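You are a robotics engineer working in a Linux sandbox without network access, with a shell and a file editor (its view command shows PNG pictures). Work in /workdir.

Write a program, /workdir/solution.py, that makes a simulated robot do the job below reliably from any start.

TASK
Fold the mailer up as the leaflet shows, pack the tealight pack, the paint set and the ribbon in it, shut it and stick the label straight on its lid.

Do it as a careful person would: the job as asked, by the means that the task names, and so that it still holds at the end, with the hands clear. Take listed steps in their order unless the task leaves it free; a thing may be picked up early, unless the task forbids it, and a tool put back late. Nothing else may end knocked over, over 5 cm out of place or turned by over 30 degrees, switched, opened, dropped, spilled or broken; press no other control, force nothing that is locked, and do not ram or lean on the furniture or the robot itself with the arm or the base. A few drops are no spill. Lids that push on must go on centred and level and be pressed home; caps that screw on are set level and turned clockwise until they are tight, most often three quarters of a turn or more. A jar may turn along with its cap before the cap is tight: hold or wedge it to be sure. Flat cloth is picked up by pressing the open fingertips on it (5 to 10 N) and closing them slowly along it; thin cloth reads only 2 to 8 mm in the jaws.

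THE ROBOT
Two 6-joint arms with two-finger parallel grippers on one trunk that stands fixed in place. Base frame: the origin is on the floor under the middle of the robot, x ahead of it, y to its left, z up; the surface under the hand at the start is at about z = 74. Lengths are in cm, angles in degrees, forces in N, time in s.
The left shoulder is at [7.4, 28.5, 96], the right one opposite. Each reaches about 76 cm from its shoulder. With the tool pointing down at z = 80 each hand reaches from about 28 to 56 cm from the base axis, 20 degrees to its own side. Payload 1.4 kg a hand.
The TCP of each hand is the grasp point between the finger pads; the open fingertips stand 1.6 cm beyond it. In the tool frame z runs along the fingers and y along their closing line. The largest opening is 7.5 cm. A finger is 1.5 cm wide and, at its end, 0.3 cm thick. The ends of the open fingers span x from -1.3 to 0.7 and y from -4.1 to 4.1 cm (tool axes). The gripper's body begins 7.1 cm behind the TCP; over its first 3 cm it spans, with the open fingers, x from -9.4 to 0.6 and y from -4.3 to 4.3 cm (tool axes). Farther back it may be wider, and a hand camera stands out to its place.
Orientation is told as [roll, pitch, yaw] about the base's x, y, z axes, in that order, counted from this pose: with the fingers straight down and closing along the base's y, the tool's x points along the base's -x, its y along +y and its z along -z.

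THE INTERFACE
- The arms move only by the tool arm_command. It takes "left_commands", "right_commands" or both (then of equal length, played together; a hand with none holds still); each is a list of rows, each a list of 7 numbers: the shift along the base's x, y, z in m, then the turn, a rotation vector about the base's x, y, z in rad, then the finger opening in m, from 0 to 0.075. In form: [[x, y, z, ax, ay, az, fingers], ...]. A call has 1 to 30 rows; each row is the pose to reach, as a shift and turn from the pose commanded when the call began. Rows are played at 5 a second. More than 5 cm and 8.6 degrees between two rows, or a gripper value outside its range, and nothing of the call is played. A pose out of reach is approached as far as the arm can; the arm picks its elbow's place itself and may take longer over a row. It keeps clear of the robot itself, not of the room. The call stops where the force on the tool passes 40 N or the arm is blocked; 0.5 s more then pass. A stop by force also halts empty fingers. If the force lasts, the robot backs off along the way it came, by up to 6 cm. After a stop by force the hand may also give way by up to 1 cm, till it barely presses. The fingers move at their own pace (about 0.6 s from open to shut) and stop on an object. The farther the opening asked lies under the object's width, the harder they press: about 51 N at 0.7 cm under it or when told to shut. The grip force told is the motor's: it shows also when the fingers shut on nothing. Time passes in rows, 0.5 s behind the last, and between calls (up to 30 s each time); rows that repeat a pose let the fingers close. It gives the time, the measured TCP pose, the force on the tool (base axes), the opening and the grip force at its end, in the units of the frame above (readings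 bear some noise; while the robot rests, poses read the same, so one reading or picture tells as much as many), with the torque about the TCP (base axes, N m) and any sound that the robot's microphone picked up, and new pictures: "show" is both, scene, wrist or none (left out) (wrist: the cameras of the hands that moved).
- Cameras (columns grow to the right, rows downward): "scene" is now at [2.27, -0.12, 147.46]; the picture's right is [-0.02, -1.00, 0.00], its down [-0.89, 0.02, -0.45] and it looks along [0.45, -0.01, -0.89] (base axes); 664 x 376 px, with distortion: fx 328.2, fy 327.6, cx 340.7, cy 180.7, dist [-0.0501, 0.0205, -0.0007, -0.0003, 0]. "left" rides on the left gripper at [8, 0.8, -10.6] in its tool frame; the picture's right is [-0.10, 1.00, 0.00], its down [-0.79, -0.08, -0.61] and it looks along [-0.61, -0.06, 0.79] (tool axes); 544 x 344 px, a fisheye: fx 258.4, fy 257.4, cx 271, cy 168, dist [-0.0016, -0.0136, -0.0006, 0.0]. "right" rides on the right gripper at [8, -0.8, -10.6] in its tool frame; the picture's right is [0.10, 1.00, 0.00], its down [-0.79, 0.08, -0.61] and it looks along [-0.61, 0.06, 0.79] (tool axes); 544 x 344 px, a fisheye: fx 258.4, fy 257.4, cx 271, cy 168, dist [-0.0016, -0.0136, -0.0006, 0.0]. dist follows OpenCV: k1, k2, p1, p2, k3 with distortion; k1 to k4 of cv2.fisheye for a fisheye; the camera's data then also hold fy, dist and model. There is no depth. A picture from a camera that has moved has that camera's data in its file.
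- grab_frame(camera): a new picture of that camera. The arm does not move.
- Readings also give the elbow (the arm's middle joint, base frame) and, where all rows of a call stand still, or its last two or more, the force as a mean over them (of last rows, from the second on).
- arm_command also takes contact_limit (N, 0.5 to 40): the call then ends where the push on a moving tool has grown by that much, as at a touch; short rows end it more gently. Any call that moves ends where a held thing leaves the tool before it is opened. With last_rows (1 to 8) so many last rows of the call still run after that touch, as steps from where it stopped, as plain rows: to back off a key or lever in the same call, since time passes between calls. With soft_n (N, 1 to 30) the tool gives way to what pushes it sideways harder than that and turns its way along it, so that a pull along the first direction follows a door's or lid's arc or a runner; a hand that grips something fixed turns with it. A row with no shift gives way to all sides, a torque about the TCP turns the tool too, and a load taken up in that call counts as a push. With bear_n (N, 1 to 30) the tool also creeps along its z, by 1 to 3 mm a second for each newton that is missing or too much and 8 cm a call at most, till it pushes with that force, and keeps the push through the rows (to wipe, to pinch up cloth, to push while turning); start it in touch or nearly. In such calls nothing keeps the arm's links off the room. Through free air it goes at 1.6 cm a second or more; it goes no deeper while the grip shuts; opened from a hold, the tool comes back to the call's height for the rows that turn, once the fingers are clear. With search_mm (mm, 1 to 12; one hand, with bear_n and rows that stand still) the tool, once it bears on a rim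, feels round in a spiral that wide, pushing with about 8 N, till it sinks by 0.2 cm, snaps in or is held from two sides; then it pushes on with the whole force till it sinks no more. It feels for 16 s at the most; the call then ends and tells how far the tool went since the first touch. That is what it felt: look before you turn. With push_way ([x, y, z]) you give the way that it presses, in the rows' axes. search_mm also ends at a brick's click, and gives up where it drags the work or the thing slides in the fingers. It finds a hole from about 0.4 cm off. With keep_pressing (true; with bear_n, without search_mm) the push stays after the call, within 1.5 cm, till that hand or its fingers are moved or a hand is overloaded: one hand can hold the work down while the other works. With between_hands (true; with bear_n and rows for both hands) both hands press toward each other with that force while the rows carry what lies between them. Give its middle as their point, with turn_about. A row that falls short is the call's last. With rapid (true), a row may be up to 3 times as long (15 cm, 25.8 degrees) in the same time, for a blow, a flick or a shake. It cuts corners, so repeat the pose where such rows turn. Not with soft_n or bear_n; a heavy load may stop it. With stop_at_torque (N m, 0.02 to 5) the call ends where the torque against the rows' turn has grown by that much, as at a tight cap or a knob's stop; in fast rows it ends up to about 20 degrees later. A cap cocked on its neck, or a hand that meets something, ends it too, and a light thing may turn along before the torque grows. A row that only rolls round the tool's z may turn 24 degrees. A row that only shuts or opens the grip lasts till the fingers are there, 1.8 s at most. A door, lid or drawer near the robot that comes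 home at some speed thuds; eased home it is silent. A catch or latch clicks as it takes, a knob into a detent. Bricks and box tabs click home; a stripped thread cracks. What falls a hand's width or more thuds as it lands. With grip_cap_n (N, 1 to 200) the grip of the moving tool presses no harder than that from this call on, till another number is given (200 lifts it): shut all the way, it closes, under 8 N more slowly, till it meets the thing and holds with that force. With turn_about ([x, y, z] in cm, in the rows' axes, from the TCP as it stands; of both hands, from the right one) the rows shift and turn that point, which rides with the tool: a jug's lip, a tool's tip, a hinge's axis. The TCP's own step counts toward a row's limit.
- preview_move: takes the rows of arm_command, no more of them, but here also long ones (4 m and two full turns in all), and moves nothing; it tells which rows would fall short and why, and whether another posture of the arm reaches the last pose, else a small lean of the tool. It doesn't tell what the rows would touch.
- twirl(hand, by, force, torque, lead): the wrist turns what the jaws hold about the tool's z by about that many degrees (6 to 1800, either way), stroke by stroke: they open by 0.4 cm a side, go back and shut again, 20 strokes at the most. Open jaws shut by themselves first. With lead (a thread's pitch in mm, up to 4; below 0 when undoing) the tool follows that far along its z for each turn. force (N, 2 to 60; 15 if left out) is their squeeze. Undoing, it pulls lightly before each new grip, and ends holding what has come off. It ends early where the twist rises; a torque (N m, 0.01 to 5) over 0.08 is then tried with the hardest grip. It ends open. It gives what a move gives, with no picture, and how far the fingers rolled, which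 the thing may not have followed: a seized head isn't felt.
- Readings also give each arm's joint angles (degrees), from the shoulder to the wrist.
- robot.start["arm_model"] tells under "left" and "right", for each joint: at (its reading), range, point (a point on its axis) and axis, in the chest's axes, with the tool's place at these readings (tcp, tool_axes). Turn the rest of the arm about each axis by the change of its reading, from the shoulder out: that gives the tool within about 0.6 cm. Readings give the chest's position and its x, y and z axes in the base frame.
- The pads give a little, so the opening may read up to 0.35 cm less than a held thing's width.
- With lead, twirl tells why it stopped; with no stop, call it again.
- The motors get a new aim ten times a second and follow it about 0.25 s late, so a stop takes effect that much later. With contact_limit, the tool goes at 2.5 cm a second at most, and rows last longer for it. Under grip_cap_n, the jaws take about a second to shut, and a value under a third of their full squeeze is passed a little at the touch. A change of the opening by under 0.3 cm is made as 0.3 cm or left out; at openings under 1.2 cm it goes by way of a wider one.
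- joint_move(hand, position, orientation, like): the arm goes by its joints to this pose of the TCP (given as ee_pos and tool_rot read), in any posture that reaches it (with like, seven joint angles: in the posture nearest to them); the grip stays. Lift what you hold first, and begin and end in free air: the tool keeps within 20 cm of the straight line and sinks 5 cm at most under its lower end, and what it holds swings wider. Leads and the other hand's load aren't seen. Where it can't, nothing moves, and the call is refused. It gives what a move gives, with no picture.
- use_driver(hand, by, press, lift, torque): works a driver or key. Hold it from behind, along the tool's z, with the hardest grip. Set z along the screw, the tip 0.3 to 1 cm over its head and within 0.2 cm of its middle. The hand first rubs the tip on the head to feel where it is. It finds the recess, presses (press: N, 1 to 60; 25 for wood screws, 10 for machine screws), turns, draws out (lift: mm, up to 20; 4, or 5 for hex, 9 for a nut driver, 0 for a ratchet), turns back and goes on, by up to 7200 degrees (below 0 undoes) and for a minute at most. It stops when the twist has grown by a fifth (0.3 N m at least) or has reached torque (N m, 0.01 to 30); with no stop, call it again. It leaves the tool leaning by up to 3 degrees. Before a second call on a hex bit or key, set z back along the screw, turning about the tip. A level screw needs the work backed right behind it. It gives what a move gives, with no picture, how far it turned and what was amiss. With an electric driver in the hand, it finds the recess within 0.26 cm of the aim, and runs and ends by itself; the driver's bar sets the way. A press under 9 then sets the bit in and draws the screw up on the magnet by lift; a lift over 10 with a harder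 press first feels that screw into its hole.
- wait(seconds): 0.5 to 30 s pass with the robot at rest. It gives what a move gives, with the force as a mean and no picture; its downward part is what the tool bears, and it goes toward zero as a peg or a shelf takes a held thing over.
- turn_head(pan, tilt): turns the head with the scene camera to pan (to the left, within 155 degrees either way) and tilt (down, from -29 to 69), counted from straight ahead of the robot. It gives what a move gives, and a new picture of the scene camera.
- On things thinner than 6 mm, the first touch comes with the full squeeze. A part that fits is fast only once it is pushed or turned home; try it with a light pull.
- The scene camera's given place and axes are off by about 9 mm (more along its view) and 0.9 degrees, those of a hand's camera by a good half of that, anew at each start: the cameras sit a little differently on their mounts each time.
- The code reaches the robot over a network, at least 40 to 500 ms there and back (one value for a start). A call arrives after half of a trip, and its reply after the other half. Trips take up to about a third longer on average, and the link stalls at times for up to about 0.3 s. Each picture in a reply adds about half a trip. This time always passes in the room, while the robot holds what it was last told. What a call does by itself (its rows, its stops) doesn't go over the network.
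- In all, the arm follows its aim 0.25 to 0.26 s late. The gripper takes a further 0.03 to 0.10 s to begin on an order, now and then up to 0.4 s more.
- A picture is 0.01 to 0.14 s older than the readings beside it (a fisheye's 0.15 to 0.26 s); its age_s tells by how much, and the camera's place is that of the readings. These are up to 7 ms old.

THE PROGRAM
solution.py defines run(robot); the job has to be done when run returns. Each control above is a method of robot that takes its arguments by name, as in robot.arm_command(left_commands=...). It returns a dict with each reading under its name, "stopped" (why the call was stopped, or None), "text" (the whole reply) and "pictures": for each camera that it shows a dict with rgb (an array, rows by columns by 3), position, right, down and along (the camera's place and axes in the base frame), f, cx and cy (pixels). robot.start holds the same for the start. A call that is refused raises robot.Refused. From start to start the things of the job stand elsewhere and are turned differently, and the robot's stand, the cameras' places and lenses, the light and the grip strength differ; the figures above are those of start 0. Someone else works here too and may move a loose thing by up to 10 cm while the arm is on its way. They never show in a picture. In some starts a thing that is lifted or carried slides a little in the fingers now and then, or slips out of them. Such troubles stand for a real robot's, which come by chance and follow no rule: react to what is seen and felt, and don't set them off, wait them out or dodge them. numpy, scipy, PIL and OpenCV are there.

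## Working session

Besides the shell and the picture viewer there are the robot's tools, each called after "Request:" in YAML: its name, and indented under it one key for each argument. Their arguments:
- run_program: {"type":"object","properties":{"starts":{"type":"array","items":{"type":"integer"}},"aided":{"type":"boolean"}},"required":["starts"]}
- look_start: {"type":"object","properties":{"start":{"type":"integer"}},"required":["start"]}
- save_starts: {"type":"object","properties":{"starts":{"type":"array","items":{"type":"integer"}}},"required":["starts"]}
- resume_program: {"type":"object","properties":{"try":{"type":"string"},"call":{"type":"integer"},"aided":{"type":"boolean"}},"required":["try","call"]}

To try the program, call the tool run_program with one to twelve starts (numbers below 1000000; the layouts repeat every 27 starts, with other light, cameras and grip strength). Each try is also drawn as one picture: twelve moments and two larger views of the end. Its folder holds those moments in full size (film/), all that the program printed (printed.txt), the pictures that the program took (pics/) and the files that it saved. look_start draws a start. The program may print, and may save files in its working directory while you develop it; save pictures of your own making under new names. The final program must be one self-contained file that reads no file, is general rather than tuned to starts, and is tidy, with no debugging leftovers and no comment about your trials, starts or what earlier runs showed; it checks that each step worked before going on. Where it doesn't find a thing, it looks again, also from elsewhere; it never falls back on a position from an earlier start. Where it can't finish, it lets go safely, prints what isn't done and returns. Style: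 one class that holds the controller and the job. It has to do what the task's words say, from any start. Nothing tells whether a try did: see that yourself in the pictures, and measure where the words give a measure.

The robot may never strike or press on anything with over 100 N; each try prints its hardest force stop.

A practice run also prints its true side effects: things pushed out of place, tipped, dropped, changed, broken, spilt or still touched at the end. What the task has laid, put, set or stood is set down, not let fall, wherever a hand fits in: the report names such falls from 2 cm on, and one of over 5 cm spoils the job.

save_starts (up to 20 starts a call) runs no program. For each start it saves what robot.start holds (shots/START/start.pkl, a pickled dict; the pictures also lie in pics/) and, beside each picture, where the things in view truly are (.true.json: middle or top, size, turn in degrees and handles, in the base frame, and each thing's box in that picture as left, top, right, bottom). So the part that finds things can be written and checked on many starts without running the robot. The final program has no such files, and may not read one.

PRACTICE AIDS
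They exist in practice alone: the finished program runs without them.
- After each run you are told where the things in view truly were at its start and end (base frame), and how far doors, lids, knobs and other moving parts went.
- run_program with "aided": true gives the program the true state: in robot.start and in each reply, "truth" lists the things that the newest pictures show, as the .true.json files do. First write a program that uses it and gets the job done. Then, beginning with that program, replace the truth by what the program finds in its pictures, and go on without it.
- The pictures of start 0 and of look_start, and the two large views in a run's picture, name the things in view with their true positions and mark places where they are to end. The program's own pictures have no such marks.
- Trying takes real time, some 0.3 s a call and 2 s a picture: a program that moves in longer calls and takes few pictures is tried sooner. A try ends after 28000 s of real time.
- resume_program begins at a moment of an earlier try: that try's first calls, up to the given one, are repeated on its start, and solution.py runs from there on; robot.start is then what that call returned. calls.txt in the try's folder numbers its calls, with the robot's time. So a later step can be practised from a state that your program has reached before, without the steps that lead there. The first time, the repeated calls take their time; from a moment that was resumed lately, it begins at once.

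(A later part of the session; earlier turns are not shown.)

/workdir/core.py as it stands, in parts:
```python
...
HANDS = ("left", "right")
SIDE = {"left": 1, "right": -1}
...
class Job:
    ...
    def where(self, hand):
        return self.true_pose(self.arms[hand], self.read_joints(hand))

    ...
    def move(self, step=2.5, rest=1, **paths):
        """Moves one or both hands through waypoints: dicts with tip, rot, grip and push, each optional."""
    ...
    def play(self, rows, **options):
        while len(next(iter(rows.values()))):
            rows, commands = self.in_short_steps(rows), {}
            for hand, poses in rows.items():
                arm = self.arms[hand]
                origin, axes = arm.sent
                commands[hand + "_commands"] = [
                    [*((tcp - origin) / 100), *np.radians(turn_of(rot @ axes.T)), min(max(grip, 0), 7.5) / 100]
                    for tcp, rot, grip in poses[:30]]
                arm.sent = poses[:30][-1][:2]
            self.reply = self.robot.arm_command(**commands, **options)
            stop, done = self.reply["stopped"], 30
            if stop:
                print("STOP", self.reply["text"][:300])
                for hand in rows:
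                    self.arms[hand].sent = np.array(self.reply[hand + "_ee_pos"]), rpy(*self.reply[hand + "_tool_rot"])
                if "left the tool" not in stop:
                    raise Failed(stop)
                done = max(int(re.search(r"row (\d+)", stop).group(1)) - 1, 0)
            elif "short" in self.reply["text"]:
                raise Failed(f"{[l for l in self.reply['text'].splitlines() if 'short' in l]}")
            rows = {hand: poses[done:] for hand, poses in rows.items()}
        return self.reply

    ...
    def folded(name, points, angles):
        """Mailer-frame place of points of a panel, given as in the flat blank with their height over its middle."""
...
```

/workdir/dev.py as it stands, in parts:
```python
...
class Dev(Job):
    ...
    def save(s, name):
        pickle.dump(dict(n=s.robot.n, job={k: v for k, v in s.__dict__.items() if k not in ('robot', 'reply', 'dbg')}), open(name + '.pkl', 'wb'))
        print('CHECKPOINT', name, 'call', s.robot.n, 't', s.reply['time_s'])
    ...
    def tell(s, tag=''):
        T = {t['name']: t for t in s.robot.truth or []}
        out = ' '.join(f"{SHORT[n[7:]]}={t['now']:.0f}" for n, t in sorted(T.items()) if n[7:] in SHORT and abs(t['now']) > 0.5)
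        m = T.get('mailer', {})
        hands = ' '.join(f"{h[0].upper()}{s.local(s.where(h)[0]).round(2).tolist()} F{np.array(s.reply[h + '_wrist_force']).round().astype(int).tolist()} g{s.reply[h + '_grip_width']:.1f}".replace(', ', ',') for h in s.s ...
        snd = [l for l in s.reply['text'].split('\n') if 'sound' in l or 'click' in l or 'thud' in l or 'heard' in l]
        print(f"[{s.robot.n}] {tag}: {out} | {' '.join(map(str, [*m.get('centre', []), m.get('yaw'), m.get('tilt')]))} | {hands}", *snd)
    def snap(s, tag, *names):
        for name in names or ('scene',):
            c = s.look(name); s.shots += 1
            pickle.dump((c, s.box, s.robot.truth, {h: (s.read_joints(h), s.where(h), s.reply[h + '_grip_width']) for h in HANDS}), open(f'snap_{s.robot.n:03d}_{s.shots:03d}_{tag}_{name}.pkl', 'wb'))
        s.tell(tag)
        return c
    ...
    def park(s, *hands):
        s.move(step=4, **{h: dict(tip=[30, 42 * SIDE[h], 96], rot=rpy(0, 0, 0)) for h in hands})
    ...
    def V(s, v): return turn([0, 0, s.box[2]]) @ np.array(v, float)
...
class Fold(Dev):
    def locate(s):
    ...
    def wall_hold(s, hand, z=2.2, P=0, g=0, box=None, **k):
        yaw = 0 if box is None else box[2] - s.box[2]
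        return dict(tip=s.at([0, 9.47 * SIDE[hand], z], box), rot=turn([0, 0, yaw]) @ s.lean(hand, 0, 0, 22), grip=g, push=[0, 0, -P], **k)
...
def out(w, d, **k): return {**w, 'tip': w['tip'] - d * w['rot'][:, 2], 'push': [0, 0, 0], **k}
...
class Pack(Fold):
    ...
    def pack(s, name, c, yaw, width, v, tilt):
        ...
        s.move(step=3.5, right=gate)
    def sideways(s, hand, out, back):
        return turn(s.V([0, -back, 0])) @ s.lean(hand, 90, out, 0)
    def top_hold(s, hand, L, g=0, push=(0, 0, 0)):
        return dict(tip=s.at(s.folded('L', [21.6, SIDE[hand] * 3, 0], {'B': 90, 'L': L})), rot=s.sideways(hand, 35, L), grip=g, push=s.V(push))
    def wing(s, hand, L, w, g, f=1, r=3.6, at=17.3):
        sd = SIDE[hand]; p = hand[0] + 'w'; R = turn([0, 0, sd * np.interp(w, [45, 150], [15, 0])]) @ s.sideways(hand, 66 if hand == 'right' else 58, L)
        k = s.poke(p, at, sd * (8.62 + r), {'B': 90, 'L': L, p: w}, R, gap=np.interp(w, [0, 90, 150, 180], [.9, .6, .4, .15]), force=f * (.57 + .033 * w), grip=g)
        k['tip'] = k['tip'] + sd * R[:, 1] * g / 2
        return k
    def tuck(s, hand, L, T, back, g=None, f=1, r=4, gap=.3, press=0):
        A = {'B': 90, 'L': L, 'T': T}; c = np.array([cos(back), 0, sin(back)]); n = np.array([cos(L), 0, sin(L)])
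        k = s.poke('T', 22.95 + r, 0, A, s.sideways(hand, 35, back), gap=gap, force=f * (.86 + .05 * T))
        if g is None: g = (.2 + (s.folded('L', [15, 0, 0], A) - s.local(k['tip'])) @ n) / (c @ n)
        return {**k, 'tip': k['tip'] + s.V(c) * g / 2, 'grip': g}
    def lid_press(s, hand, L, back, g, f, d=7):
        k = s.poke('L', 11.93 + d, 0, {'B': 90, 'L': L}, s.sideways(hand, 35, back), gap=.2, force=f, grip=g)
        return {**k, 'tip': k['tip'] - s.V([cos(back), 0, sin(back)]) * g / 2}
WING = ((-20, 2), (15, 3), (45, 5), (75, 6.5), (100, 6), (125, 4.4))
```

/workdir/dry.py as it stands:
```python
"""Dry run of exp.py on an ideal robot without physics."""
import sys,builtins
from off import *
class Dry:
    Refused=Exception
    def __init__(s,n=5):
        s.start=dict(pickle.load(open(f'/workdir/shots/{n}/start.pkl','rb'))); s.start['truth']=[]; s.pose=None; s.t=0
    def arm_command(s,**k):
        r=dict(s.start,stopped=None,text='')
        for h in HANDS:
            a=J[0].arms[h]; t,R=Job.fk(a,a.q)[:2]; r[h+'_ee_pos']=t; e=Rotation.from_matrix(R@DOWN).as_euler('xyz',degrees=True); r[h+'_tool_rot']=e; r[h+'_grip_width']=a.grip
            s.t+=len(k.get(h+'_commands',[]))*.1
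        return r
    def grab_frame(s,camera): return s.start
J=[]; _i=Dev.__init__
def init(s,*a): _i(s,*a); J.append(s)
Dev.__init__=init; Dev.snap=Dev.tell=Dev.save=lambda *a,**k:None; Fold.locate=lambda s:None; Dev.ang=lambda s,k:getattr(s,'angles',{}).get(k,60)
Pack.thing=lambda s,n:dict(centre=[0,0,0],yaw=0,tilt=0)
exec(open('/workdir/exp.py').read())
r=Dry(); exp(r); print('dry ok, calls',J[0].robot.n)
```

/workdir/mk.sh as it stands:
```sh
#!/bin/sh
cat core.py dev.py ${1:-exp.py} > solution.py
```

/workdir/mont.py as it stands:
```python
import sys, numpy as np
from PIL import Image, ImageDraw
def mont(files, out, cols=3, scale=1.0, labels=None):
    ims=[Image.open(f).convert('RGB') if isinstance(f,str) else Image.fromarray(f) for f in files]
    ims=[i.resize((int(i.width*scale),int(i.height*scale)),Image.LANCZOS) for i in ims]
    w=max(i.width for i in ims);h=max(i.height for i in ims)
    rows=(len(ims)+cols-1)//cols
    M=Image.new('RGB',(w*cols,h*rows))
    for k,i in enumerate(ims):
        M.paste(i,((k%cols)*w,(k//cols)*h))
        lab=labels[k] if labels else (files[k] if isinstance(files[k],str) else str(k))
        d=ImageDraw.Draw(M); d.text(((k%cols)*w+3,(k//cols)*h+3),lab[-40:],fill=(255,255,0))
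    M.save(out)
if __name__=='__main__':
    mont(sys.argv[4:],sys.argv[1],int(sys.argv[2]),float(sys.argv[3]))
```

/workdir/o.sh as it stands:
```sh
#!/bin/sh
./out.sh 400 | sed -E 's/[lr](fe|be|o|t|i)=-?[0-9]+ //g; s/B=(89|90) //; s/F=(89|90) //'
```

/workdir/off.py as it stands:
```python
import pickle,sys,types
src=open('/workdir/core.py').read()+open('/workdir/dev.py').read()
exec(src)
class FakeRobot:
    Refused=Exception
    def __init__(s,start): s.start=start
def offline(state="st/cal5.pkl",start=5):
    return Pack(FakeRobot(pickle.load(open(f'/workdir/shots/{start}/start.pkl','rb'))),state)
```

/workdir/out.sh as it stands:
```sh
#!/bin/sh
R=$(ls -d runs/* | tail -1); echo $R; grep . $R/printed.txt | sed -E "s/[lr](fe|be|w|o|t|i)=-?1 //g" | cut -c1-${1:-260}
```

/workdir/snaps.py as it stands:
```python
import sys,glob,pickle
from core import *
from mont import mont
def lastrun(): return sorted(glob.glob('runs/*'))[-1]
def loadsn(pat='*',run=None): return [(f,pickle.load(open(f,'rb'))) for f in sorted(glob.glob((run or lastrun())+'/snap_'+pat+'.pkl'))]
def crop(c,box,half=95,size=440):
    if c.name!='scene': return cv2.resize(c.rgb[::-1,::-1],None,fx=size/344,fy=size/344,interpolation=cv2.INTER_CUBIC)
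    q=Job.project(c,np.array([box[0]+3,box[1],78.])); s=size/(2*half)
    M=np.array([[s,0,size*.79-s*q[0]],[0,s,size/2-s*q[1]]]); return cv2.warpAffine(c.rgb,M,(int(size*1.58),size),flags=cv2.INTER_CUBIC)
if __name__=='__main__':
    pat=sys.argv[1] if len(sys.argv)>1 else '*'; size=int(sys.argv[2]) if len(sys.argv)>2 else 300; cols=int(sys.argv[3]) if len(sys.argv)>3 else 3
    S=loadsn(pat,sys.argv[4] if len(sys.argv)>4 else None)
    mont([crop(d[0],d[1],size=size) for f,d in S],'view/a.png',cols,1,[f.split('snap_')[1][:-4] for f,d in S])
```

```bash
cd /workdir && ./o.sh
```

```text
runs/046_start5
[313] 0: B=91 lw=93 L=29 rw=172 T=1 | 41.4 -5.2 74.2 -94.0 1 | L[-0.44,0.14,19.97] F[-1,2,0] g0.0 R[3.12,-6.76,10.87] F[3,0,3] g0.3
[315] loose: B=91 lw=93 L=26 rw=149 T=1 | 41.1 -5.1 74.1 -96.0 0 | L[-1.36,-0.77,19.98] F[-2,0,0] g0.0 R[2.18,-7.39,10.47] F[1,0,2] g1.1
[317] T10: B=91 lw=93 L=30 rw=148 T=2 | 41.0 -5.1 74.1 -95.0 0 | L[-2.48,-0.23,19.17] F[3,-2,0] g0.0 R[1.85,-7.42,10.28] F[2,-1,2] g1.1
[319] T25: B=91 lw=93 L=32 rw=150 T=3 | 41.0 -5.1 74.1 -95.0 0 | L[-3.17,-0.14,18.64] F[2,-2,1] g0.0 R[1.69,-7.41,10.15] F[0,-1,2] g1.1
[321] T40: B=91 lw=93 L=38 rw=155 T=4 | 40.9 -5.1 74.1 -95.0 0 | L[-3.92,0.03,17.45] F[2,-1,1] g0.0 R[1.39,-7.45,9.96] F[1,-1,2] g1.1
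[323] T55: B=91 lw=93 L=39 rw=155 T=4 | 40.9 -5.1 74.1 -95.0 0 | L[-3.66,0.13,16.51] F[3,-2,2] g0.0 R[1.32,-7.46,9.85] F[0,-1,2] g1.1
[325] T70: B=91 lw=93 L=40 rw=155 T=2 | 40.9 -5.1 74.1 -95.0 0 | L[-2.91,0.03,15.45] F[0,0,3] g0.0 R[1.28,-7.47,9.81] F[0,0,1] g1.1
[327] T85: B=91 lw=93 L=40 rw=154 T=2 | 40.9 -5.1 74.1 -95.0 0 | L[-2.39,0.18,14.94] F[0,1,7] g0.0 R[1.32,-7.49,9.81] F[0,0,0] g1.1
[329] T100: B=91 lw=93 L=41 rw=154 T=2 | 41.0 -5.2 74.2 -95.0 0 | L[-2.17,0.24,14.81] F[-4,4,9] g0.0 R[1.41,-7.54,9.77] F[0,0,0] g1.1
[331] end: B=91 lw=93 L=41 rw=154 T=2 | 41.0 -5.2 74.2 -95.0 0 | L[-2.17,0.24,14.81] F[-4,4,9] g0.0 R[1.41,-7.54,9.77] F[0,0,0] g1.1
```

```bash
cd /workdir && python3 - <<'E'
s=open('dev.py').read()
s=s.replace("force=f * (.57 + .033 * w), grip=g)","force=f * np.interp(w, [0, 15, 125], [0, 3, 4]), grip=g)")
s=s.replace("force=f * (.86 + .05 * T))","force=f * np.interp(T, [0, 15, 45, 60], [0, 7, 7, 5.5]))")
s=s.replace("s.folded('L', [21.6, SIDE[hand] * 3, 0], {'B': 90, 'L': L})), rot=s.sideways(hand, 35, L)","s.folded('L', [21.6, SIDE[hand] * 4, 0], {'B': 90, 'L': L})), rot=s.sideways(hand, 38, L)")
s=s.replace("def tuck(s, hand, L, T, back, g=None, f=1, r=4,","def tuck(s, hand, L, T, back, g=None, f=1, r=4.2,")
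open('dev.py','w').write(s)
E
cat > exp.py <<'E'
def exp(robot):
    j = Pack(robot, '/workdir/st/box2.pkl'); j.locate(); j.show = ['right']; tell = j.tell; j.tell = lambda t: None
    j.move(right=j.wall_hold('right', g=3), rest=2); j.move(**{h: j.wall_hold(h, 11, g=3) for h in HANDS}); j.park('left')
    j.pack('tealight pack', (42.2, -40.5), -73, 4.2, 5.8, 13)
    j.pack('paint set', (50.9, -38.3), -80, 3.2, -5.3, -10)
    j.pack('ribbon', (59.6, -36.1), None, 5.2, .1, 0); j.tell = tell
    j.snap('packed', 'scene'); j.locate(); j.save('packed'); j.show = HANDS
    side = lambda h, w, d, **k: dict(w, tip=w['tip'] + j.V([0, d * SIDE[h], 0]), **k)
    def release(h, L): j.move(**{h: [j.wing(h, L, 125, 4.4, 0), j.wing(h, L, 100, 6, 0), j.wing(h, L, 60, 6.5, 0), side(h, j.wing(h, L, 60, 6.5, 0), 3)]})
    for h, o in (HANDS, HANDS[::-1]):
        w = j.top_hold(o, -8 if h == 'left' else 5, 7); r = j.wing(h, 5, -20, 2, 0)
        j.move(**{o: [side(o, w, 13, free=1), w]}); j.move(**{o: [j.top_hold(o, 5, 5), j.top_hold(o, 5, push=(0, 0, -5))]}, rest=3, grip_cap_n=200); j.tell('top')
        if h == 'right':
            w = j.top_hold(h, 5, 7); j.move(**{h: w}, rest=2); j.move(**{h: side(h, w, 13)})
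        j.move(**{h: [side(h, r, 6, free=h == 'left'), r] + [j.wing(h, 5, w, g) for w, g in WING[1:]]}); j.tell('w125')
        j.move(**{h: j.wing(h, 5, 180, 0, f=0, r=2.4)}, rest=3); j.tell('squeezed')
        if h == 'left': release(h, 5); j.tell('released')
    H = lambda L, P=4, **k: {**j.wing('right', L, 180, 0, f=0, r=2.4), 'push': [0, 0, -P], **k}
    w = j.top_hold('left', 5, 6); t = j.tuck('left', 30, -20, 0, 5.8, 0)
    j.move(right=H(5), left=w, rest=2); j.move(left=side('left', w, 8)); j.move(right=[H(30), {}], left=[side('left', t, 12), t]); j.tell('behind T'); j.save('behindT')
    for T in (15, 35, 60, 85, 105): j.move(left=j.tuck('left', 30, T, 0, 5.8)); j.tell('T%d' % T)
    j.move(left=j.tuck('left', 30, 118, 0, f=0), rest=2); j.tell('V'); j.save('vee')
    release('right', 30); j.snap('released', 'right')
    for L in (45, 55, 62, 68): j.move(left=j.tuck('left', L, 118, L - 30, f=0), rest=2); j.tell('L%d' % L)
    j.snap('in', 'scene', 'right'); j.save('tucked')
    for L, b, g, f in ((70, 20, 6, 2), (75, 5, 7.5, 4), (85, 5, 7.5, 6), (90, 5, 7.5, 10)): j.move(left=j.lid_press('left', L, b, g, f), rest=2); j.tell('P%d' % L)
    w = j.lid_press('left', 90, 5, 7.5, 0); j.move(left=[w, out(w, 12)], rest=5); j.snap('off', 'scene', 'right'); j.save('shut')
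E
python3 dry.py | tail -1 && ./mk.sh
```

```text
dry ok, calls 297
```

Request:
resume_program:
  try: "040_start5"
  call: 240
  aided: true

```text
start 5: the program ran to its end; ended at 596 s after 53 calls; force stops 0; side effects: none; picture: runs/047_start5/film.png
truly, at the start (base frame, cm): mailer middle [42.6, -3.6, 74.1], turned -86.0 degrees; tealight pack middle [42.2, -40.5, 75.9], turned -73.0 degrees; mailer inside top [43.0, -3.6, 74.3], turned -86.0 degrees; paint set middle [50.9, -38.3, 75.9], turned -80.0 degrees; ribbon middle [59.6, -36.1, 75.8], turned -76.0 degrees; label middle [54.5, 31.0, 81.5], turned -90.0 degrees; mailer left front ear middle [33.0, 7.7, 74.1], turned to -0.0 degrees (shut 90.0, open 0.0); mailer front wall middle [33.8, -4.3, 74.1], turned to -0.0 degrees (shut 90.0, open 0.0); mailer left outer wall middle [41.6, 9.4, 74.1], turned to -0.0 degrees (shut 90.0, open 0.0); mailer left wall top middle [41.3, 12.8, 74.1], turned to 0.0 degrees (shut 90.0, open 0.0); mailer left inner wall middle [41.0, 16.3, 74.1], turned to 0.0 degrees (shut 90.0, open 0.0); mailer left back ear middle [50.3, 9.0, 74.1], turned to 0.0 degrees (shut 90.0, open 0.0); mailer right front ear middle [34.9, -16.2, 74.1], turned to -0.0 degrees (shut 90.0, open 0.0); mailer back wall middle [51.4, -2.9, 74.1], turned to -0.0 degrees (shut 90.0, open 0.0); mailer right outer wall middle [43.6, -16.6, 74.1], turned to -0.0 degrees (shut 90.0, open 0.0); mailer right wall top middle [43.8, -20.0, 74.1], turned to 0.0 degrees (shut 90.0, open 0.0)
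truly, at the end (base frame, cm): mailer middle [40.4, -6.1, 74.1], turned -91.0 degrees; tealight pack middle [40.8, -0.6, 75.3], turned 2.0 degrees; mailer inside top [40.8, -6.1, 74.3], turned -91.0 degrees; paint set middle [40.6, -11.7, 75.3], turned -3.0 degrees; ribbon middle [40.5, -6.4, 75.2], turned -69.0 degrees; label middle [54.5, 31.0, 81.5], turned -90.0 degrees; mailer right wall top middle [40.3, -15.7, 80.5], turned to 81.0 degrees (shut 90.0, open 0.0); mailer right outer wall middle [40.3, -16.0, 77.3], turned to 89.6 degrees (shut 90.0, open 0.0); mailer right lid wing middle [46.9, -17.2, 85.9], turned to 8.5 degrees (shut 90.0, open 0.0); mailer right inner wall middle [40.3, -15.3, 77.5], turned to 98.3 degrees (shut 90.0, open 0.0); project board middle [50.9, -38.3, 74.4], turned -76.0 degrees; mailer front wall middle [34.7, -6.1, 77.3], turned to 89.3 degrees (shut 90.0, open 0.0); mailer lid middle [47.3, -6.2, 85.8], turned to -11.1 degrees (shut 90.0, open 0.0); mailer back wall middle [46.1, -6.2, 77.3], turned to 89.2 degrees (shut 90.0, open 0.0); mailer tuck flap middle [49.1, -6.2, 93.9], turned to -1.3 degrees (shut 90.0, open 0.0); mailer left wall top middle [40.5, 3.4, 80.5], turned to 87.2 degrees (shut 90.0, open 0.0)
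truly, parts that move: mailer left front ear turns from 90 (shut) to 0 (open) degrees: -0 at the start, -0 to 89.5 on the way, 89.5 at the end; mailer front wall turns from 90 (shut) to 0 (open) degrees: -0 at the start, -0 to 89.3 on the way, 89.3 at the end; mailer left outer wall turns from 90 (shut) to 0 (open) degrees: -0 at the start, -0 to 89.6 on the way, 89.6 at the end; mailer left wall top turns from 90 (shut) to 0 (open) degrees: 0 at the start, 0 to 87.2 on the way, 87.2 at the end; mailer left inner wall turns from 90 (shut) to 0 (open) degrees: 0 at the start, 0 to 92.1 on the way, 92.1 at the end; mailer left back ear turns from 90 (shut) to 0 (open) degrees: 0 at the start, 0 to 0 on the way, 0 at the end; mailer right front ear turns from 90 (shut) to 0 (open) degrees: -0 at the start, -0 to 89.6 on the way, 89.5 at the end; mailer back wall turns from 90 (shut) to 0 (open) degrees: -0 at the start, -0 to 89.2 on the way, 89.2 at the end
```

```bash
cd /workdir && ./o.sh; python3 snaps.py '3*' 240 3
```

```text
runs/047_start5
tealight pack [0.34 5.27 1.3 ] 2.5729386976834805 0
paint set [ 0.25 -5.43  1.3 ] -3.4270613023165195 0
ribbon [ 0.1  -0.53  1.2 ] -68.42706130231652 0
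[293] packed: L=-11 rw=8 T=-1 | 40.4 -6.1 74.1 -91.0 0 | R[-4.91,-24.08,11.18] F[0,0,0] g5.8
 recent call last):
  File "solution.py", line 562, in run
    try: exp(robot)
         ~~~^^^^^^^
  File "solution.py", line 703, in exp
    j.snap('packed', 'scene'); j.locate(); j.save('packed'); j.show = HANDS
                                           ~~~~~~^^^^^^^^^^
  File "solution.py", line 518, in save
    pickle.dump(dict(n=s.robot.n, job={k: v for k, v in s.__dict__.items() if k not in ('robot', 'reply', 'dbg')}), open(name + '.pkl', 'wb'))
    ~~~~~~~~~~~^^^^^^^^^^^^^^^^^^^^^^^^^^^^^^^^^^^^^^^^^^^^^^^^^^^^^^^^^^^^^^^^^^^^^^^^^^^^^^^^^^^^^^^^^^^^^^^^^^^^^^^^^^^^^^^^^^^^^^^^^^^^^^^
_pickle.PicklingError: Can't pickle <class '<run_path>.Pack'>: import of module '<run_path>' failedTraceback (most recent call last):
  File "/workdir/snaps.py", line 13, in <module>
    mont([crop(d[0],d[1],size=size) for f,d in S],'view/a.png',cols,1,[f.split('snap_')[1][:-4] for f,d in S])
    ~~~~^^^^^^^^^^^^^^^^^^^^^^^^^^^^^^^^^^^^^^^^^^^^^^^^^^^^^^^^^^^^^^^^^^^^^^^^^^^^^^^^^^^^^^^^^^^^^^^^^^^^^^
  File "/workdir/mont.py", line 6, in mont
    w=max(i.width for i in ims);h=max(i.height for i in ims)
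ValueError: max() iterable argument is empty
```

```bash
cd /workdir && sed -i 's/; j.tell = tell/; del j.tell/' exp.py && ./mk.sh
```

```text
(no output)
```

Request:
resume_program:
  try: "040_start5"
  call: 240
  aided: true

```text
start 5: the program ran to its end; ended at 656 s after 80 calls; force stops 0; side effects: parcel flap is still touched; picture: runs/048_start5/film.png
truly, at the start (base frame, cm): mailer middle [42.6, -3.6, 74.1], turned -86.0 degrees; tealight pack middle [42.2, -40.5, 75.9], turned -73.0 degrees; mailer inside top [43.0, -3.6, 74.3], turned -86.0 degrees; paint set middle [50.9, -38.3, 75.9], turned -80.0 degrees; ribbon middle [59.6, -36.1, 75.8], turned -76.0 degrees; label middle [54.5, 31.0, 81.5], turned -90.0 degrees; mailer left front ear middle [33.0, 7.7, 74.1], turned to -0.0 degrees (shut 90.0, open 0.0); mailer front wall middle [33.8, -4.3, 74.1], turned to -0.0 degrees (shut 90.0, open 0.0); mailer left outer wall middle [41.6, 9.4, 74.1], turned to -0.0 degrees (shut 90.0, open 0.0); mailer left wall top middle [41.3, 12.8, 74.1], turned to 0.0 degrees (shut 90.0, open 0.0); mailer left inner wall middle [41.0, 16.3, 74.1], turned to 0.0 degrees (shut 90.0, open 0.0); mailer left back ear middle [50.3, 9.0, 74.1], turned to 0.0 degrees (shut 90.0, open 0.0); mailer right front ear middle [34.9, -16.2, 74.1], turned to -0.0 degrees (shut 90.0, open 0.0); mailer back wall middle [51.4, -2.9, 74.1], turned to -0.0 degrees (shut 90.0, open 0.0); mailer right outer wall middle [43.6, -16.6, 74.1], turned to -0.0 degrees (shut 90.0, open 0.0); mailer right wall top middle [43.8, -20.0, 74.1], turned to 0.0 degrees (shut 90.0, open 0.0)
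truly, at the end (base frame, cm): mailer middle [35.0, -5.1, 75.0], turned -109.0 degrees; tealight pack middle [37.2, 0.3, 76.1], turned -20.0 degrees; mailer inside top [35.4, -5.2, 75.1], turned -109.0 degrees; paint set middle [33.6, -10.7, 76.1], turned -21.0 degrees; ribbon middle [34.6, -5.1, 76.1], turned -88.0 degrees; label middle [54.5, 31.0, 81.5], turned -90.0 degrees; mailer tuck flap middle [42.7, -7.8, 93.4], turned to 45.4 degrees (shut 90.0, open 0.0); mailer lid middle [42.6, -7.8, 85.7], turned to -7.1 degrees (shut 90.0, open 0.0); mailer right lid wing middle [38.2, -17.7, 85.9], turned to 22.6 degrees (shut 90.0, open 0.0); mailer left lid wing middle [45.1, 2.7, 86.0], turned to 30.8 degrees (shut 90.0, open 0.0); mailer back wall middle [40.8, -7.1, 77.3], turned to 89.7 degrees (shut 90.0, open 0.0); mailer right wall top middle [32.8, -14.4, 81.3], turned to 81.1 degrees (shut 90.0, open 0.0); mailer left wall top middle [39.1, 3.6, 81.2], turned to 87.1 degrees (shut 90.0, open 0.0); mailer right outer wall middle [32.2, -14.5, 78.1], turned to 89.6 degrees (shut 90.0, open 0.0); mailer right inner wall middle [32.5, -13.9, 78.3], turned to 98.2 degrees (shut 90.0, open 0.0); mailer left inner wall middle [38.5, 3.4, 78.2], turned to 92.2 degrees (shut 90.0, open 0.0)
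truly, parts that move: mailer left front ear turns from 90 (shut) to 0 (open) degrees: -0 at the start, -0 to 89.5 on the way, 89.5 at the end; mailer front wall turns from 90 (shut) to 0 (open) degrees: -0 at the start, -0 to 89.5 on the way, 89.5 at the end; mailer left outer wall turns from 90 (shut) to 0 (open) degrees: -0 at the start, -0 to 89.6 on the way, 89.6 at the end; mailer left wall top turns from 90 (shut) to 0 (open) degrees: 0 at the start, 0 to 87.2 on the way, 87.1 at the end; mailer left inner wall turns from 90 (shut) to 0 (open) degrees: 0 at the start, 0 to 92.2 on the way, 92.2 at the end; mailer left back ear turns from 90 (shut) to 0 (open) degrees: 0 at the start, 0 to 0 on the way, 0 at the end; mailer right front ear turns from 90 (shut) to 0 (open) degrees: -0 at the start, -0 to 89.6 on the way, 89.5 at the end; mailer back wall turns from 90 (shut) to 0 (open) degrees: -0 at the start, -0 to 91.2 on the way, 89.7 at the end
```

```bash
cd /workdir && ./o.sh; python3 snaps.py '3*' 240 3
```

```text
runs/048_start5
tealight pack [0.64 5.07 1.3 ] 2.5729386976834805 0
paint set [ 0.35 -5.53  1.3 ] -2.4270613023165195 0
ribbon [-0.   -0.44  1.2 ] -69.42706130231652 0
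[290] packed: L=-11 rw=8 T=-1 | 40.4 -6.0 74.1 -91.0 0 | R[-4.87,-24.14,11.33] F[1,0,0] g5.8
CHECKPOINT packed call 290 t 592.0
[292] top: B=91 L=2 rw=8 T=2 | 40.5 -6.3 74.1 -92.0 0 | L[-10.78,48.03,22.2] F[0,0,0] g3.0 R[4.68,-4.56,15.78] F[1,0,3] g0.2
[293] w125: lw=50 L=2 rw=8 | 40.1 -6.8 74.1 -91.0 0 | L[6.86,8.24,12.72] F[0,7,1] g4.4 R[4.41,-4.95,15.8] F[0,-3,4] g0.2
[294] squeezed: B=91 lw=31 L=2 rw=8 | 40.1 -6.9 74.1 -91.0 0 | L[5.69,6.74,12.2] F[-1,2,1] g0.0 R[4.38,-4.99,15.8] F[0,-2,4] g0.2
[295] released: B=91 lw=31 L=2 rw=8 T=-1 | 39.4 -6.5 74.1 -90.0 0 | L[5.4,14.77,11.47] F[1,0,-1] g6.6 R[3.89,-4.66,15.8] F[0,-1,4] g0.2
[297] top: B=91 lw=31 L=2 rw=8 | 39.8 -6.4 74.1 -91.0 0 | L[4.14,4.11,15.44] F[-1,0,4] g0.2 R[4.2,-4.66,15.78] F[1,1,2] g0.2
[300] w125: B=91 lw=31 L=1 rw=42 | 39.5 -5.9 74.1 -92.0 0 | L[3.95,4.39,15.4] F[-1,4,6] g0.2 R[6.66,-8.2,12.93] F[1,-6,0] g4.3
[301] squeezed: B=91 lw=31 L=1 rw=18 | 39.5 -5.9 74.1 -92.0 0 | L[3.95,4.41,15.41] F[0,3,5] g0.2 R[5.49,-6.61,11.9] F[0,0,0] g0.0
[304] behind T: B=91 lw=31 L=2 rw=21 | 36.4 -3.9 74.2 -105.0 0 | L[2.43,0.23,20.33] F[-2,1,0] g5.7 R[2.4,-6.97,9.7] F[2,-1,1] g0.0
CHECKPOINT behindT call 304 t 632.9
[305] T15: B=91 lw=31 L=4 rw=18 | 35.7 -3.7 74.2 -106.0 1 | L[-3.22,1.38,16.9] F[2,-1,2] g5.7 R[2.38,-6.97,9.69] F[2,-2,0] g0.0
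[306] T35: B=91 lw=31 L=5 rw=18 T=1 | 35.7 -3.7 74.1 -106.0 0 | L[-3.05,1.36,16.61] F[2,0,6] g5.7 R[2.37,-6.96,9.69] F[0,0,-1] g0.0
[307] T60: B=91 lw=31 rw=18 T=1 | 35.7 -3.7 74.1 -106.0 0 | L[-0.83,0.67,16.59] F[1,0,7] g5.7 R[2.36,-6.95,9.68] F[0,-1,-1] g0.0
[308] T85: B=91 lw=31 L=-4 rw=28 T=-6 | 35.7 -3.7 74.1 -106.0 0 | L[1.86,-0.05,16.53] F[0,0,9] g5.7 R[2.42,-6.96,9.71] F[2,-1,0] g0.0
[309] T105: B=91 lw=31 L=-11 rw=33 T=-5 | 35.4 -3.4 74.1 -108.0 0 | L[3.86,-0.72,16.37] F[-2,1,8] g5.7 R[2.5,-6.97,9.76] F[3,-1,0] g0.0
[310] V: B=91 lw=31 L=-13 rw=35 T=2 | 35.4 -3.3 74.1 -109.0 0 | L[3.46,-1.13,16.53] F[2,2,10] g4.7 R[2.57,-7.01,9.79] F[2,-1,0] g0.0
CHECKPOINT vee call 310 t 641.6
[312] released: B=91 lw=31 L=-13 rw=23 T=1 | 35.4 -3.3 74.2 -109.0 0 | L[3.4,-1.15,16.56] F[1,2,8] g4.7 R[3.51,-14.73,11.67] F[0,0,0] g6.5
[313] L45: lw=31 L=-8 rw=23 T=9 | 35.1 -4.6 74.2 -107.0 0 | L[2.12,-1.88,16.68] F[1,2,10] g4.7 R[3.52,-14.74,11.67] F[-1,0,0] g6.5
[314] L55: lw=31 L=6 rw=23 T=23 | 35.2 -4.6 75.1 -107.0 10 | L[2.37,-1.78,16.58] F[2,3,10] g4.7 R[3.52,-14.75,11.68] F[-1,0,0] g6.5
STOP time_s: 650.0
left_ee_pos: [42.06, -7.93, 92.66]
left_tool_rot: [60.1, -29.2, -122.5]
left_wrist_force: [-0.5, 0.1, 2.9]
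left_mean force: [1.01, 2.68, 9.45]
left_torque: [0.22, 0.07, 0.05]
left_grip_width: 4.65
left_grip_force: 1.4
left_joint angles: [51.3, 21.6, 0.0, 119.5, -25.2, 92.8, -55.9]
left
[316] L62: lw=31 L=-2 rw=23 T=60 | 35.5 -5.5 74.8 -106.0 6 | L[1.47,-2.06,14.83] F[0,4,12] g4.7 R[3.53,-14.73,11.69] F[0,1,0] g6.5
[317] L68: lw=31 L=-2 rw=23 T=66 | 35.5 -5.5 74.8 -106.0 6 | L[1.63,-2.17,14.68] F[1,4,12] g4.7 R[3.53,-14.72,11.69] F[0,0,0] g6.5
[319] in: lw=31 L=-2 rw=23 T=66 | 35.5 -5.5 74.8 -106.0 6 | L[1.63,-2.17,14.68] F[1,4,12] g4.7 R[3.53,-14.72,11.69] F[0,0,0] g6.5
CHECKPOINT tucked call 319 t 652.9
STOP time_s: 656.3
left_ee_pos: [42.76, -9.04, 92.14]
left_tool_rot: [51.6, -34.0, -121.6]
left_wrist_force: [-1.0, 0.9, 2.6]
left_mean force: [1.65, 1.64, 12.65]
left_torque: [0.18, 0.01, 0.03]
left_grip_width: 5.98
left_grip_force: 0.8
left_joint angles: [48.6, 23.8, 0.0, 111.3, -14.0, 84.0, -52.9]
lef
 4), (85, 5, 7.5, 6), (90, 5, 7.5, 10)): j.move(left=j.lid_press('left', L, b, g, f), rest=2); j.tell('P%d' % L)
                                                                                            ~~~~~~^^^^^^^^^^^^^^^^^^^^^^^^^^^^^^^^^^^^^^^^^^^^^^
  File "solution.py", line 216, in move
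    return self.play({hand: poses + poses[-1:] * rest for hand, poses in rows.items()}, **options)
           ~~~~~~~~~^^^^^^^^^^^^^^^^^^^^^^^^^^^^^^^^^^^^^^^^^^^^^^^^^^^^^^^^^^^^^^^^^^^^^^^^^^^^^^
  File "solution.py", line 235, in play
    raise Failed(stop)
<run_path>.Failed: stopped in row 5 (left hand): the arm was blocked (hand on something outside); the commanded pose is now the measured one
```

```bash
cd /workdir && cp runs/048_start5/packed.pkl st/ && python3 - <<'E'
s=open('dev.py').read()
s=s.replace("    def sideways(s","""    def drive(s, hand, goal, tolerance=.5, **k):
        s.move(**{hand: goal}, **k); way = np.array(goal['push'][:3]) / np.linalg.norm(goal['push'][:3]); arm = s.arms[hand]
        for n in range(5):
            miss = (goal['tip'] - s.where(hand)[0]) @ way; print('   miss %.1f' % miss, end='')
            if miss < tolerance: return True
            s.move(**{hand: dict(push=arm.push[:3] + way * min(1.3 * miss, 2.5))})
    def sideways(s""")
s=s.replace("def wing(s, hand, L, w, g, f=1, r=3.6,","def wing(s, hand, L, w, g, f=1, r=3.9,")
s=s.replace("WING = ((-20, 2), (15, 3), (45, 5), (75, 6.5), (100, 6), (125, 4.4))","WING = ((-20, 2), (25, 3), (50, 5), (75, 6.5), (100, 6.3), (125, 4.8))")
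s=s.replace('print("STOP", self.reply["text"][:300])','')
open('dev.py','w').write(s)
s=open('core.py').read().replace('print("STOP", self.reply["text"][:300])','print("STOP", stop)'); open('core.py','w').write(s)
s=open('exp.py').read()
a=s.index("    j = Pack"); b=s.index("    side = lambda")
s=s[:a]+"    j = Pack(robot, '/workdir/st/packed.pkl'); j.show = HANDS\n"+s[b:]
s=s.replace(""" + [j.wing(h, 5, w, g) for w, g in WING[1:]]}); j.tell('w125')""","""})
        for w, g in WING[1:]: j.drive(h, j.wing(h, 5, w, g)); j.tell('w%d' % w)""")
s=s.replace("for T in (15, 35, 60, 85, 105): j.move(left=j.tuck('left', 30, T, 0, 5.8))","for T in (20, 45, 75, 105): j.drive('left', j.tuck('left', 30, T, 0, 5.8))")
open('exp.py','w').write(s)
E
python3 dry.py | tail -1 | tail -c 30 && ./mk.sh
```

```text
0   miss 0.0dry ok, calls 329
```

Request:
resume_program:
  try: "048_start5"
  call: 290
  aided: true

```text
start 5: the program ran to its end; ended at 675 s after 46 calls; force stops 0; side effects: none; picture: runs/049_start5/film.png
truly, at the start (base frame, cm): mailer middle [42.6, -3.6, 74.1], turned -86.0 degrees; tealight pack middle [42.2, -40.5, 75.9], turned -73.0 degrees; mailer inside top [43.0, -3.6, 74.3], turned -86.0 degrees; paint set middle [50.9, -38.3, 75.9], turned -80.0 degrees; ribbon middle [59.6, -36.1, 75.8], turned -76.0 degrees; label middle [54.5, 31.0, 81.5], turned -90.0 degrees; mailer left front ear middle [33.0, 7.7, 74.1], turned to -0.0 degrees (shut 90.0, open 0.0); mailer front wall middle [33.8, -4.3, 74.1], turned to -0.0 degrees (shut 90.0, open 0.0); mailer left outer wall middle [41.6, 9.4, 74.1], turned to -0.0 degrees (shut 90.0, open 0.0); mailer left wall top middle [41.3, 12.8, 74.1], turned to 0.0 degrees (shut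 90.0, open 0.0); mailer left inner wall middle [41.0, 16.3, 74.1], turned to 0.0 degrees (shut 90.0, open 0.0); mailer left back ear middle [50.3, 9.0, 74.1], turned to 0.0 degrees (shut 90.0, open 0.0); mailer right front ear middle [34.9, -16.2, 74.1], turned to -0.0 degrees (shut 90.0, open 0.0); mailer back wall middle [51.4, -2.9, 74.1], turned to -0.0 degrees (shut 90.0, open 0.0); mailer right outer wall middle [43.6, -16.6, 74.1], turned to -0.0 degrees (shut 90.0, open 0.0); mailer right wall top middle [43.8, -20.0, 74.1], turned to 0.0 degrees (shut 90.0, open 0.0)
truly, at the end (base frame, cm): mailer middle [42.8, -6.2, 74.1], turned -91.0 degrees; label middle [54.5, 31.0, 81.5], turned -90.0 degrees; mailer right wall top middle [42.6, -15.8, 80.5], turned to 81.1 degrees (shut 90.0, open 0.0); mailer right lid wing middle [42.4, -14.4, 81.9], turned to 102.5 degrees (shut 90.0, open 0.0); mailer tuck flap middle [36.7, -6.1, 86.6], turned to 43.8 degrees (shut 90.0, open 0.0); mailer right outer wall middle [42.6, -16.1, 77.3], turned to 89.6 degrees (shut 90.0, open 0.0); mailer right inner wall middle [42.6, -15.4, 77.5], turned to 98.2 degrees (shut 90.0, open 0.0); mailer left lid wing middle [42.6, 2.5, 81.9], turned to 89.0 degrees (shut 90.0, open 0.0); mailer left wall top middle [43.0, 3.3, 80.5], turned to 87.1 degrees (shut 90.0, open 0.0); mailer lid middle [43.9, -6.3, 83.7], turned to 52.3 degrees (shut 90.0, open 0.0); mailer left front ear middle [39.9, 3.3, 77.1], turned to 89.5 degrees (shut 90.0, open 0.0); mailer left inner wall middle [43.0, 2.9, 77.4], turned to 92.2 degrees (shut 90.0, open 0.0); mailer left outer wall middle [43.0, 3.6, 77.3], turned to 89.6 degrees (shut 90.0, open 0.0); mailer front wall middle [37.2, -6.2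, 77.3], turned to 90.9 degrees (shut 90.0, open 0.0); mailer back wall middle [48.4, -6.3, 77.3], turned to 91.2 degrees (shut 90.0, open 0.0); project board middle [50.9, -38.3, 74.4], turned -76.0 degrees
truly, parts that move: mailer left front ear turns from 90 (shut) to 0 (open) degrees: -0 at the start, -0 to 89.5 on the way, 89.5 at the end; mailer front wall turns from 90 (shut) to 0 (open) degrees: -0 at the start, -0 to 91.1 on the way, 90.9 at the end; mailer left outer wall turns from 90 (shut) to 0 (open) degrees: -0 at the start, -0 to 89.6 on the way, 89.6 at the end; mailer left wall top turns from 90 (shut) to 0 (open) degrees: 0 at the start, 0 to 87.2 on the way, 87.1 at the end; mailer left inner wall turns from 90 (shut) to 0 (open) degrees: 0 at the start, 0 to 92.2 on the way, 92.2 at the end; mailer left back ear turns from 90 (shut) to 0 (open) degrees: 0 at the start, 0 to 0 on the way, 0 at the end; mailer right front ear turns from 90 (shut) to 0 (open) degrees: -0 at the start, -0 to 89.6 on the way, 89.5 at the end; mailer back wall turns from 90 (shut) to 0 (open) degrees: -0 at the start, -0 to 91.2 on the way, 91.2 at the end
```

```bash
cd /workdir && ./o.sh; python3 snaps.py '3*' 240 3
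```

```text
runs/049_start5
[292] top: B=91 L=2 rw=8 T=1 | 40.3 -6.3 74.1 -92.0 0 | L[-10.78,48.0,22.2] F[0,0,0] g3.0 R[4.59,-4.54,15.68] F[1,0,4] g0.2
   miss -0.9[294] w25: lw=25 L=2 rw=8 T=1 | 40.2 -6.4 74.1 -91.0 0 | L[4.96,12.43,11.69] F[4,0,-1] g3.0 R[4.44,-4.54,15.68] F[0,-1,4] g0.2
   miss -0.4[295] w50: lw=39 L=2 rw=8 | 40.1 -6.4 74.1 -90.0 0 | L[4.67,12.09,11.73] F[2,2,0] g5.0 R[4.39,-4.54,15.68] F[1,-1,3] g0.2
   miss -0.5[296] w75: B=91 lw=70 L=2 rw=8 | 40.0 -6.5 74.1 -90.0 0 | L[4.33,10.5,11.82] F[-1,1,1] g6.5 R[4.34,-4.54,15.69] F[0,0,3] g0.2
   miss -0.4[297] w100: B=91 lw=101 L=2 rw=8 | 40.0 -6.5 74.1 -90.0 0 | L[4.47,8.48,12.07] F[-3,3,-1] g6.2 R[4.34,-4.56,15.69] F[1,-2,4] g0.2
   miss -0.6[298] w125: B=91 lw=133 L=2 rw=8 | 40.1 -6.5 74.1 -91.0 0 | L[4.53,6.58,12.18] F[-2,2,0] g4.8 R[4.38,-4.66,15.68] F[0,-2,3] g0.2
[299] squeezed: B=91 lw=172 L=3 rw=8 | 40.4 -6.7 74.2 -90.0 0 | L[4.52,6.47,11.92] F[-2,3,1] g0.4 R[4.58,-4.71,15.72] F[2,-1,1] g0.2
[300] released: lw=94 L=3 rw=8 | 40.3 -6.6 74.1 -91.0 0 | L[5.21,14.89,11.61] F[1,-1,1] g6.5 R[4.54,-4.72,15.7] F[1,-1,3] g0.2
[302] top: B=91 lw=94 L=3 rw=8 | 40.3 -6.6 74.1 -91.0 0 | L[4.49,4.17,15.11] F[0,1,4] g0.2 R[4.54,-4.72,15.7] F[1,-1,3] g0.2
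   miss -0.8[306] w25: lw=94 L=2 rw=30 | 40.2 -6.6 74.1 -91.0 0 | L[4.43,4.16,15.11] F[0,1,4] g0.2 R[5.08,-12.38,12.0] F[4,0,0] g3.0
   miss -0.1[307] w50: lw=94 L=2 rw=41 | 40.0 -6.5 74.1 -92.0 0 | L[4.3,4.14,15.07] F[0,1,4] g0.2 R[5.04,-12.14,12.08] F[4,-2,0] g5.0
   miss -0.1[308] w75: lw=94 L=2 rw=72 | 39.9 -6.5 74.1 -92.0 0 | L[4.25,4.14,15.07] F[0,2,4] g0.2 R[4.87,-10.76,12.01] F[0,-1,0] g6.4
   miss -0.4[309] w100: B=91 lw=94 L=2 rw=110 | 39.9 -6.5 74.1 -92.0 0 | L[4.26,4.17,15.07] F[0,1,5] g0.2 R[4.53,-8.56,12.02] F[-3,-1,1] g6.5
   miss -0.7[310] w125: B=91 lw=94 L=2 rw=143 | 40.0 -6.5 74.1 -91.0 0 | L[4.26,4.2,15.09] F[0,1,6] g0.2 R[4.67,-6.49,12.39] F[-3,-1,1] g4.8
[311] squeezed: B=91 lw=94 L=3 rw=172 | 40.4 -6.5 74.2 -91.0 0 | L[4.53,4.23,15.1] F[1,1,2] g0.2 R[4.64,-6.26,12.21] F[-2,-1,2] g0.6
[314] behind T: B=91 lw=84 L=27 rw=172 | 40.8 -6.3 74.2 -94.0 1 | L[2.41,0.2,20.31] F[-2,1,0] g6.0 R[2.59,-6.29,11.35] F[-1,-1,7] g0.6
CHECKPOINT behindT call 314 t 643.1
   miss -0.8[315] T20: B=91 lw=86 L=30 rw=172 T=26 | 40.7 -6.2 74.1 -93.0 0 | L[-0.45,0.37,18.24] F[6,-1,4] g5.9 R[2.33,-6.18,11.19] F[-3,-2,3] g0.6
   miss -0.9[316] T45: B=91 lw=86 L=30 rw=172 T=54 | 40.7 -6.2 74.1 -93.0 0 | L[-1.0,0.41,16.49] F[4,0,6] g6.0 R[2.33,-6.18,11.19] F[-3,-2,3] g0.6
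   miss -0.3[317] T75: B=91 lw=86 L=30 rw=172 T=76 | 40.7 -6.2 74.1 -93.0 0 | L[-0.71,0.53,15.05] F[0,1,8] g6.0 R[2.34,-6.18,11.2] F[-2,-1,1] g0.6
   miss 0.8   miss 0.6   miss 0.3[320] T105: B=91 lw=86 L=30 rw=172 T=92 | 40.8 -6.2 74.2 -94.0 0 | L[0.2,0.84,14.07] F[-4,3,9] g5.7 R[2.46,-6.2,11.2] F[-2,-2,0] g0.6
[321] V: lw=86 L=30 rw=172 T=94 | 41.1 -6.3 74.1 -95.0 0 | L[-0.41,0.02,13.97] F[-2,2,5] g4.7 R[2.59,-6.27,11.21] F[-2,0,3] g0.6
CHECKPOINT vee call 321 t 653.4
[323] released: B=91 lw=86 L=30 rw=103 T=94 | 41.3 -6.3 74.1 -95.0 0 | L[-0.29,-0.1,14.0] F[-1,2,4] g4.7 R[3.32,-14.98,11.48] F[0,1,1] g6.5
[324] L45: lw=88 L=47 rw=103 T=95 | 42.2 -6.7 74.1 -94.0 0 | L[-1.36,-0.6,11.77] F[0,-1,2] g4.7 R[3.33,-14.98,11.49] F[-1,0,0] g6.5
[325] L55: lw=88 L=58 rw=103 T=92 | 42.7 -6.9 74.1 -94.0 0 | L[-1.93,-0.67,10.3] F[-1,-1,2] g4.7 R[3.33,-14.99,11.49] F[-1,0,0] g6.5
[326] L62: lw=88 L=64 rw=103 T=82 | 43.4 -7.0 74.1 -94.0 0 | L[-2.29,-0.7,9.47] F[0,0,2] g4.7 R[3.34,-14.99,11.49] F[-1,0,0] g6.5
[327] L68: lw=89 L=70 rw=103 T=78 | 43.7 -7.0 74.1 -94.0 0 | L[-2.49,-0.67,8.48] F[0,0,2] g4.7 R[3.35,-14.99,11.49] F[-1,0,1] g6.5
[329] in: B=91 lw=89 L=70 rw=103 T=78 | 43.7 -7.0 74.1 -94.0 0 | L[-2.49,-0.67,8.48] F[0,0,2] g4.7 R[3.35,-14.99,11.49] F[-1,0,1] g6.5
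CHECKPOINT tucked call 329 t 662.9
[330] P70: B=91 lw=89 L=75 rw=103 T=55 | 43.6 -6.9 74.1 -94.0 0 | L[-3.71,-0.05,8.09] F[-1,1,2] g6.0 R[3.36,-15.0,11.5] F[0,1,0] g6.5
[331] P75: B=91 lw=89 L=85 rw=103 T=54 | 42.7 -6.2 74.1 -91.0 0 | L[-5.65,0.51,7.25] F[-1,0,1] g7.5 R[3.36,-15.01,11.5] F[0,0,0] g6.5
[332] P85: B=91 F=91 lw=89 L=87 rw=103 T=41 | 42.7 -6.2 74.1 -91.0 0 | L[-5.82,0.43,6.8] F[-3,2,11] g7.5 R[3.37,-15.01,11.5] F[-1,1,1] g6.5
[333] P90: B=91 F=91 lw=89 L=87 rw=103 T=39 | 42.7 -6.2 74.1 -91.0 0 | L[-5.75,0.55,6.61] F[-4,4,15] g7.5 R[3.37,-15.01,11.5] F[-1,1,0] g6.5
[336] off: B=91 F=91 lw=89 L=52 rw=102 T=44 | 42.8 -6.2 74.1 -91.0 0 | L[-6.01,6.89,16.07] F[1,0,-1] g7.5 R[3.34,-15.04,11.49] F[0,2,1] g6.5
CHECKPOINT shut call 336 t 674.3
```

```bash
cd /workdir && cp runs/049_start5/behindT.pkl st/ && cp exp.py exp_lid.py && cat > exp.py <<'E'
def exp(robot):
    j = Pack(robot, '/workdir/st/behindT.pkl'); j.show = ['left']
    side = lambda h, w, d, **k: dict(w, tip=w['tip'] + j.V([0, d * SIDE[h], 0]), **k)
    def release(h, L): j.move(**{h: [j.wing(h, L, 125, 4.4, 0), j.wing(h, L, 100, 6, 0), j.wing(h, L, 60, 6.5, 0), side(h, j.wing(h, L, 60, 6.5, 0), 3)]})
    for T in (20, 45, 75, 100): j.drive('left', j.tuck('left', 30, T, 0, 5.8)); j.tell('T%d' % T)
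    for T in (115, 130): j.drive('left', {**j.tuck('left', 30, T, 0), 'push': [0, 0, -8]}, rest=2); j.tell('V%d' % T)
    j.move(left=j.tuck('left', 30, 130, 0, f=0), rest=2); j.tell('V'); j.save('vee')
    release('right', 30); j.snap('released', 'right')
    for L in (45, 55, 62, 68): j.move(left=j.tuck('left', L, 130, L - 30, f=0), rest=2); j.tell('L%d' % L)
    j.snap('in', 'scene', 'right'); j.save('tucked')
    for L, b, g, f in ((70, 20, 6, 2), (75, 5, 7.5, 4), (85, 5, 7.5, 6), (90, 5, 7.5, 10)): j.move(left=j.lid_press('left', L, b, g, f), rest=2); j.tell('P%d' % L)
    w = j.lid_press('left', 90, 5, 7.5, 0); j.move(left=[w, out(w, 12)], rest=5); j.snap('off', 'scene', 'right'); j.save('shut')
E
python3 dry.py | tail -1 | tail -c 30 && ./mk.sh
```

```text
   miss -0.0dry ok, calls 331
```

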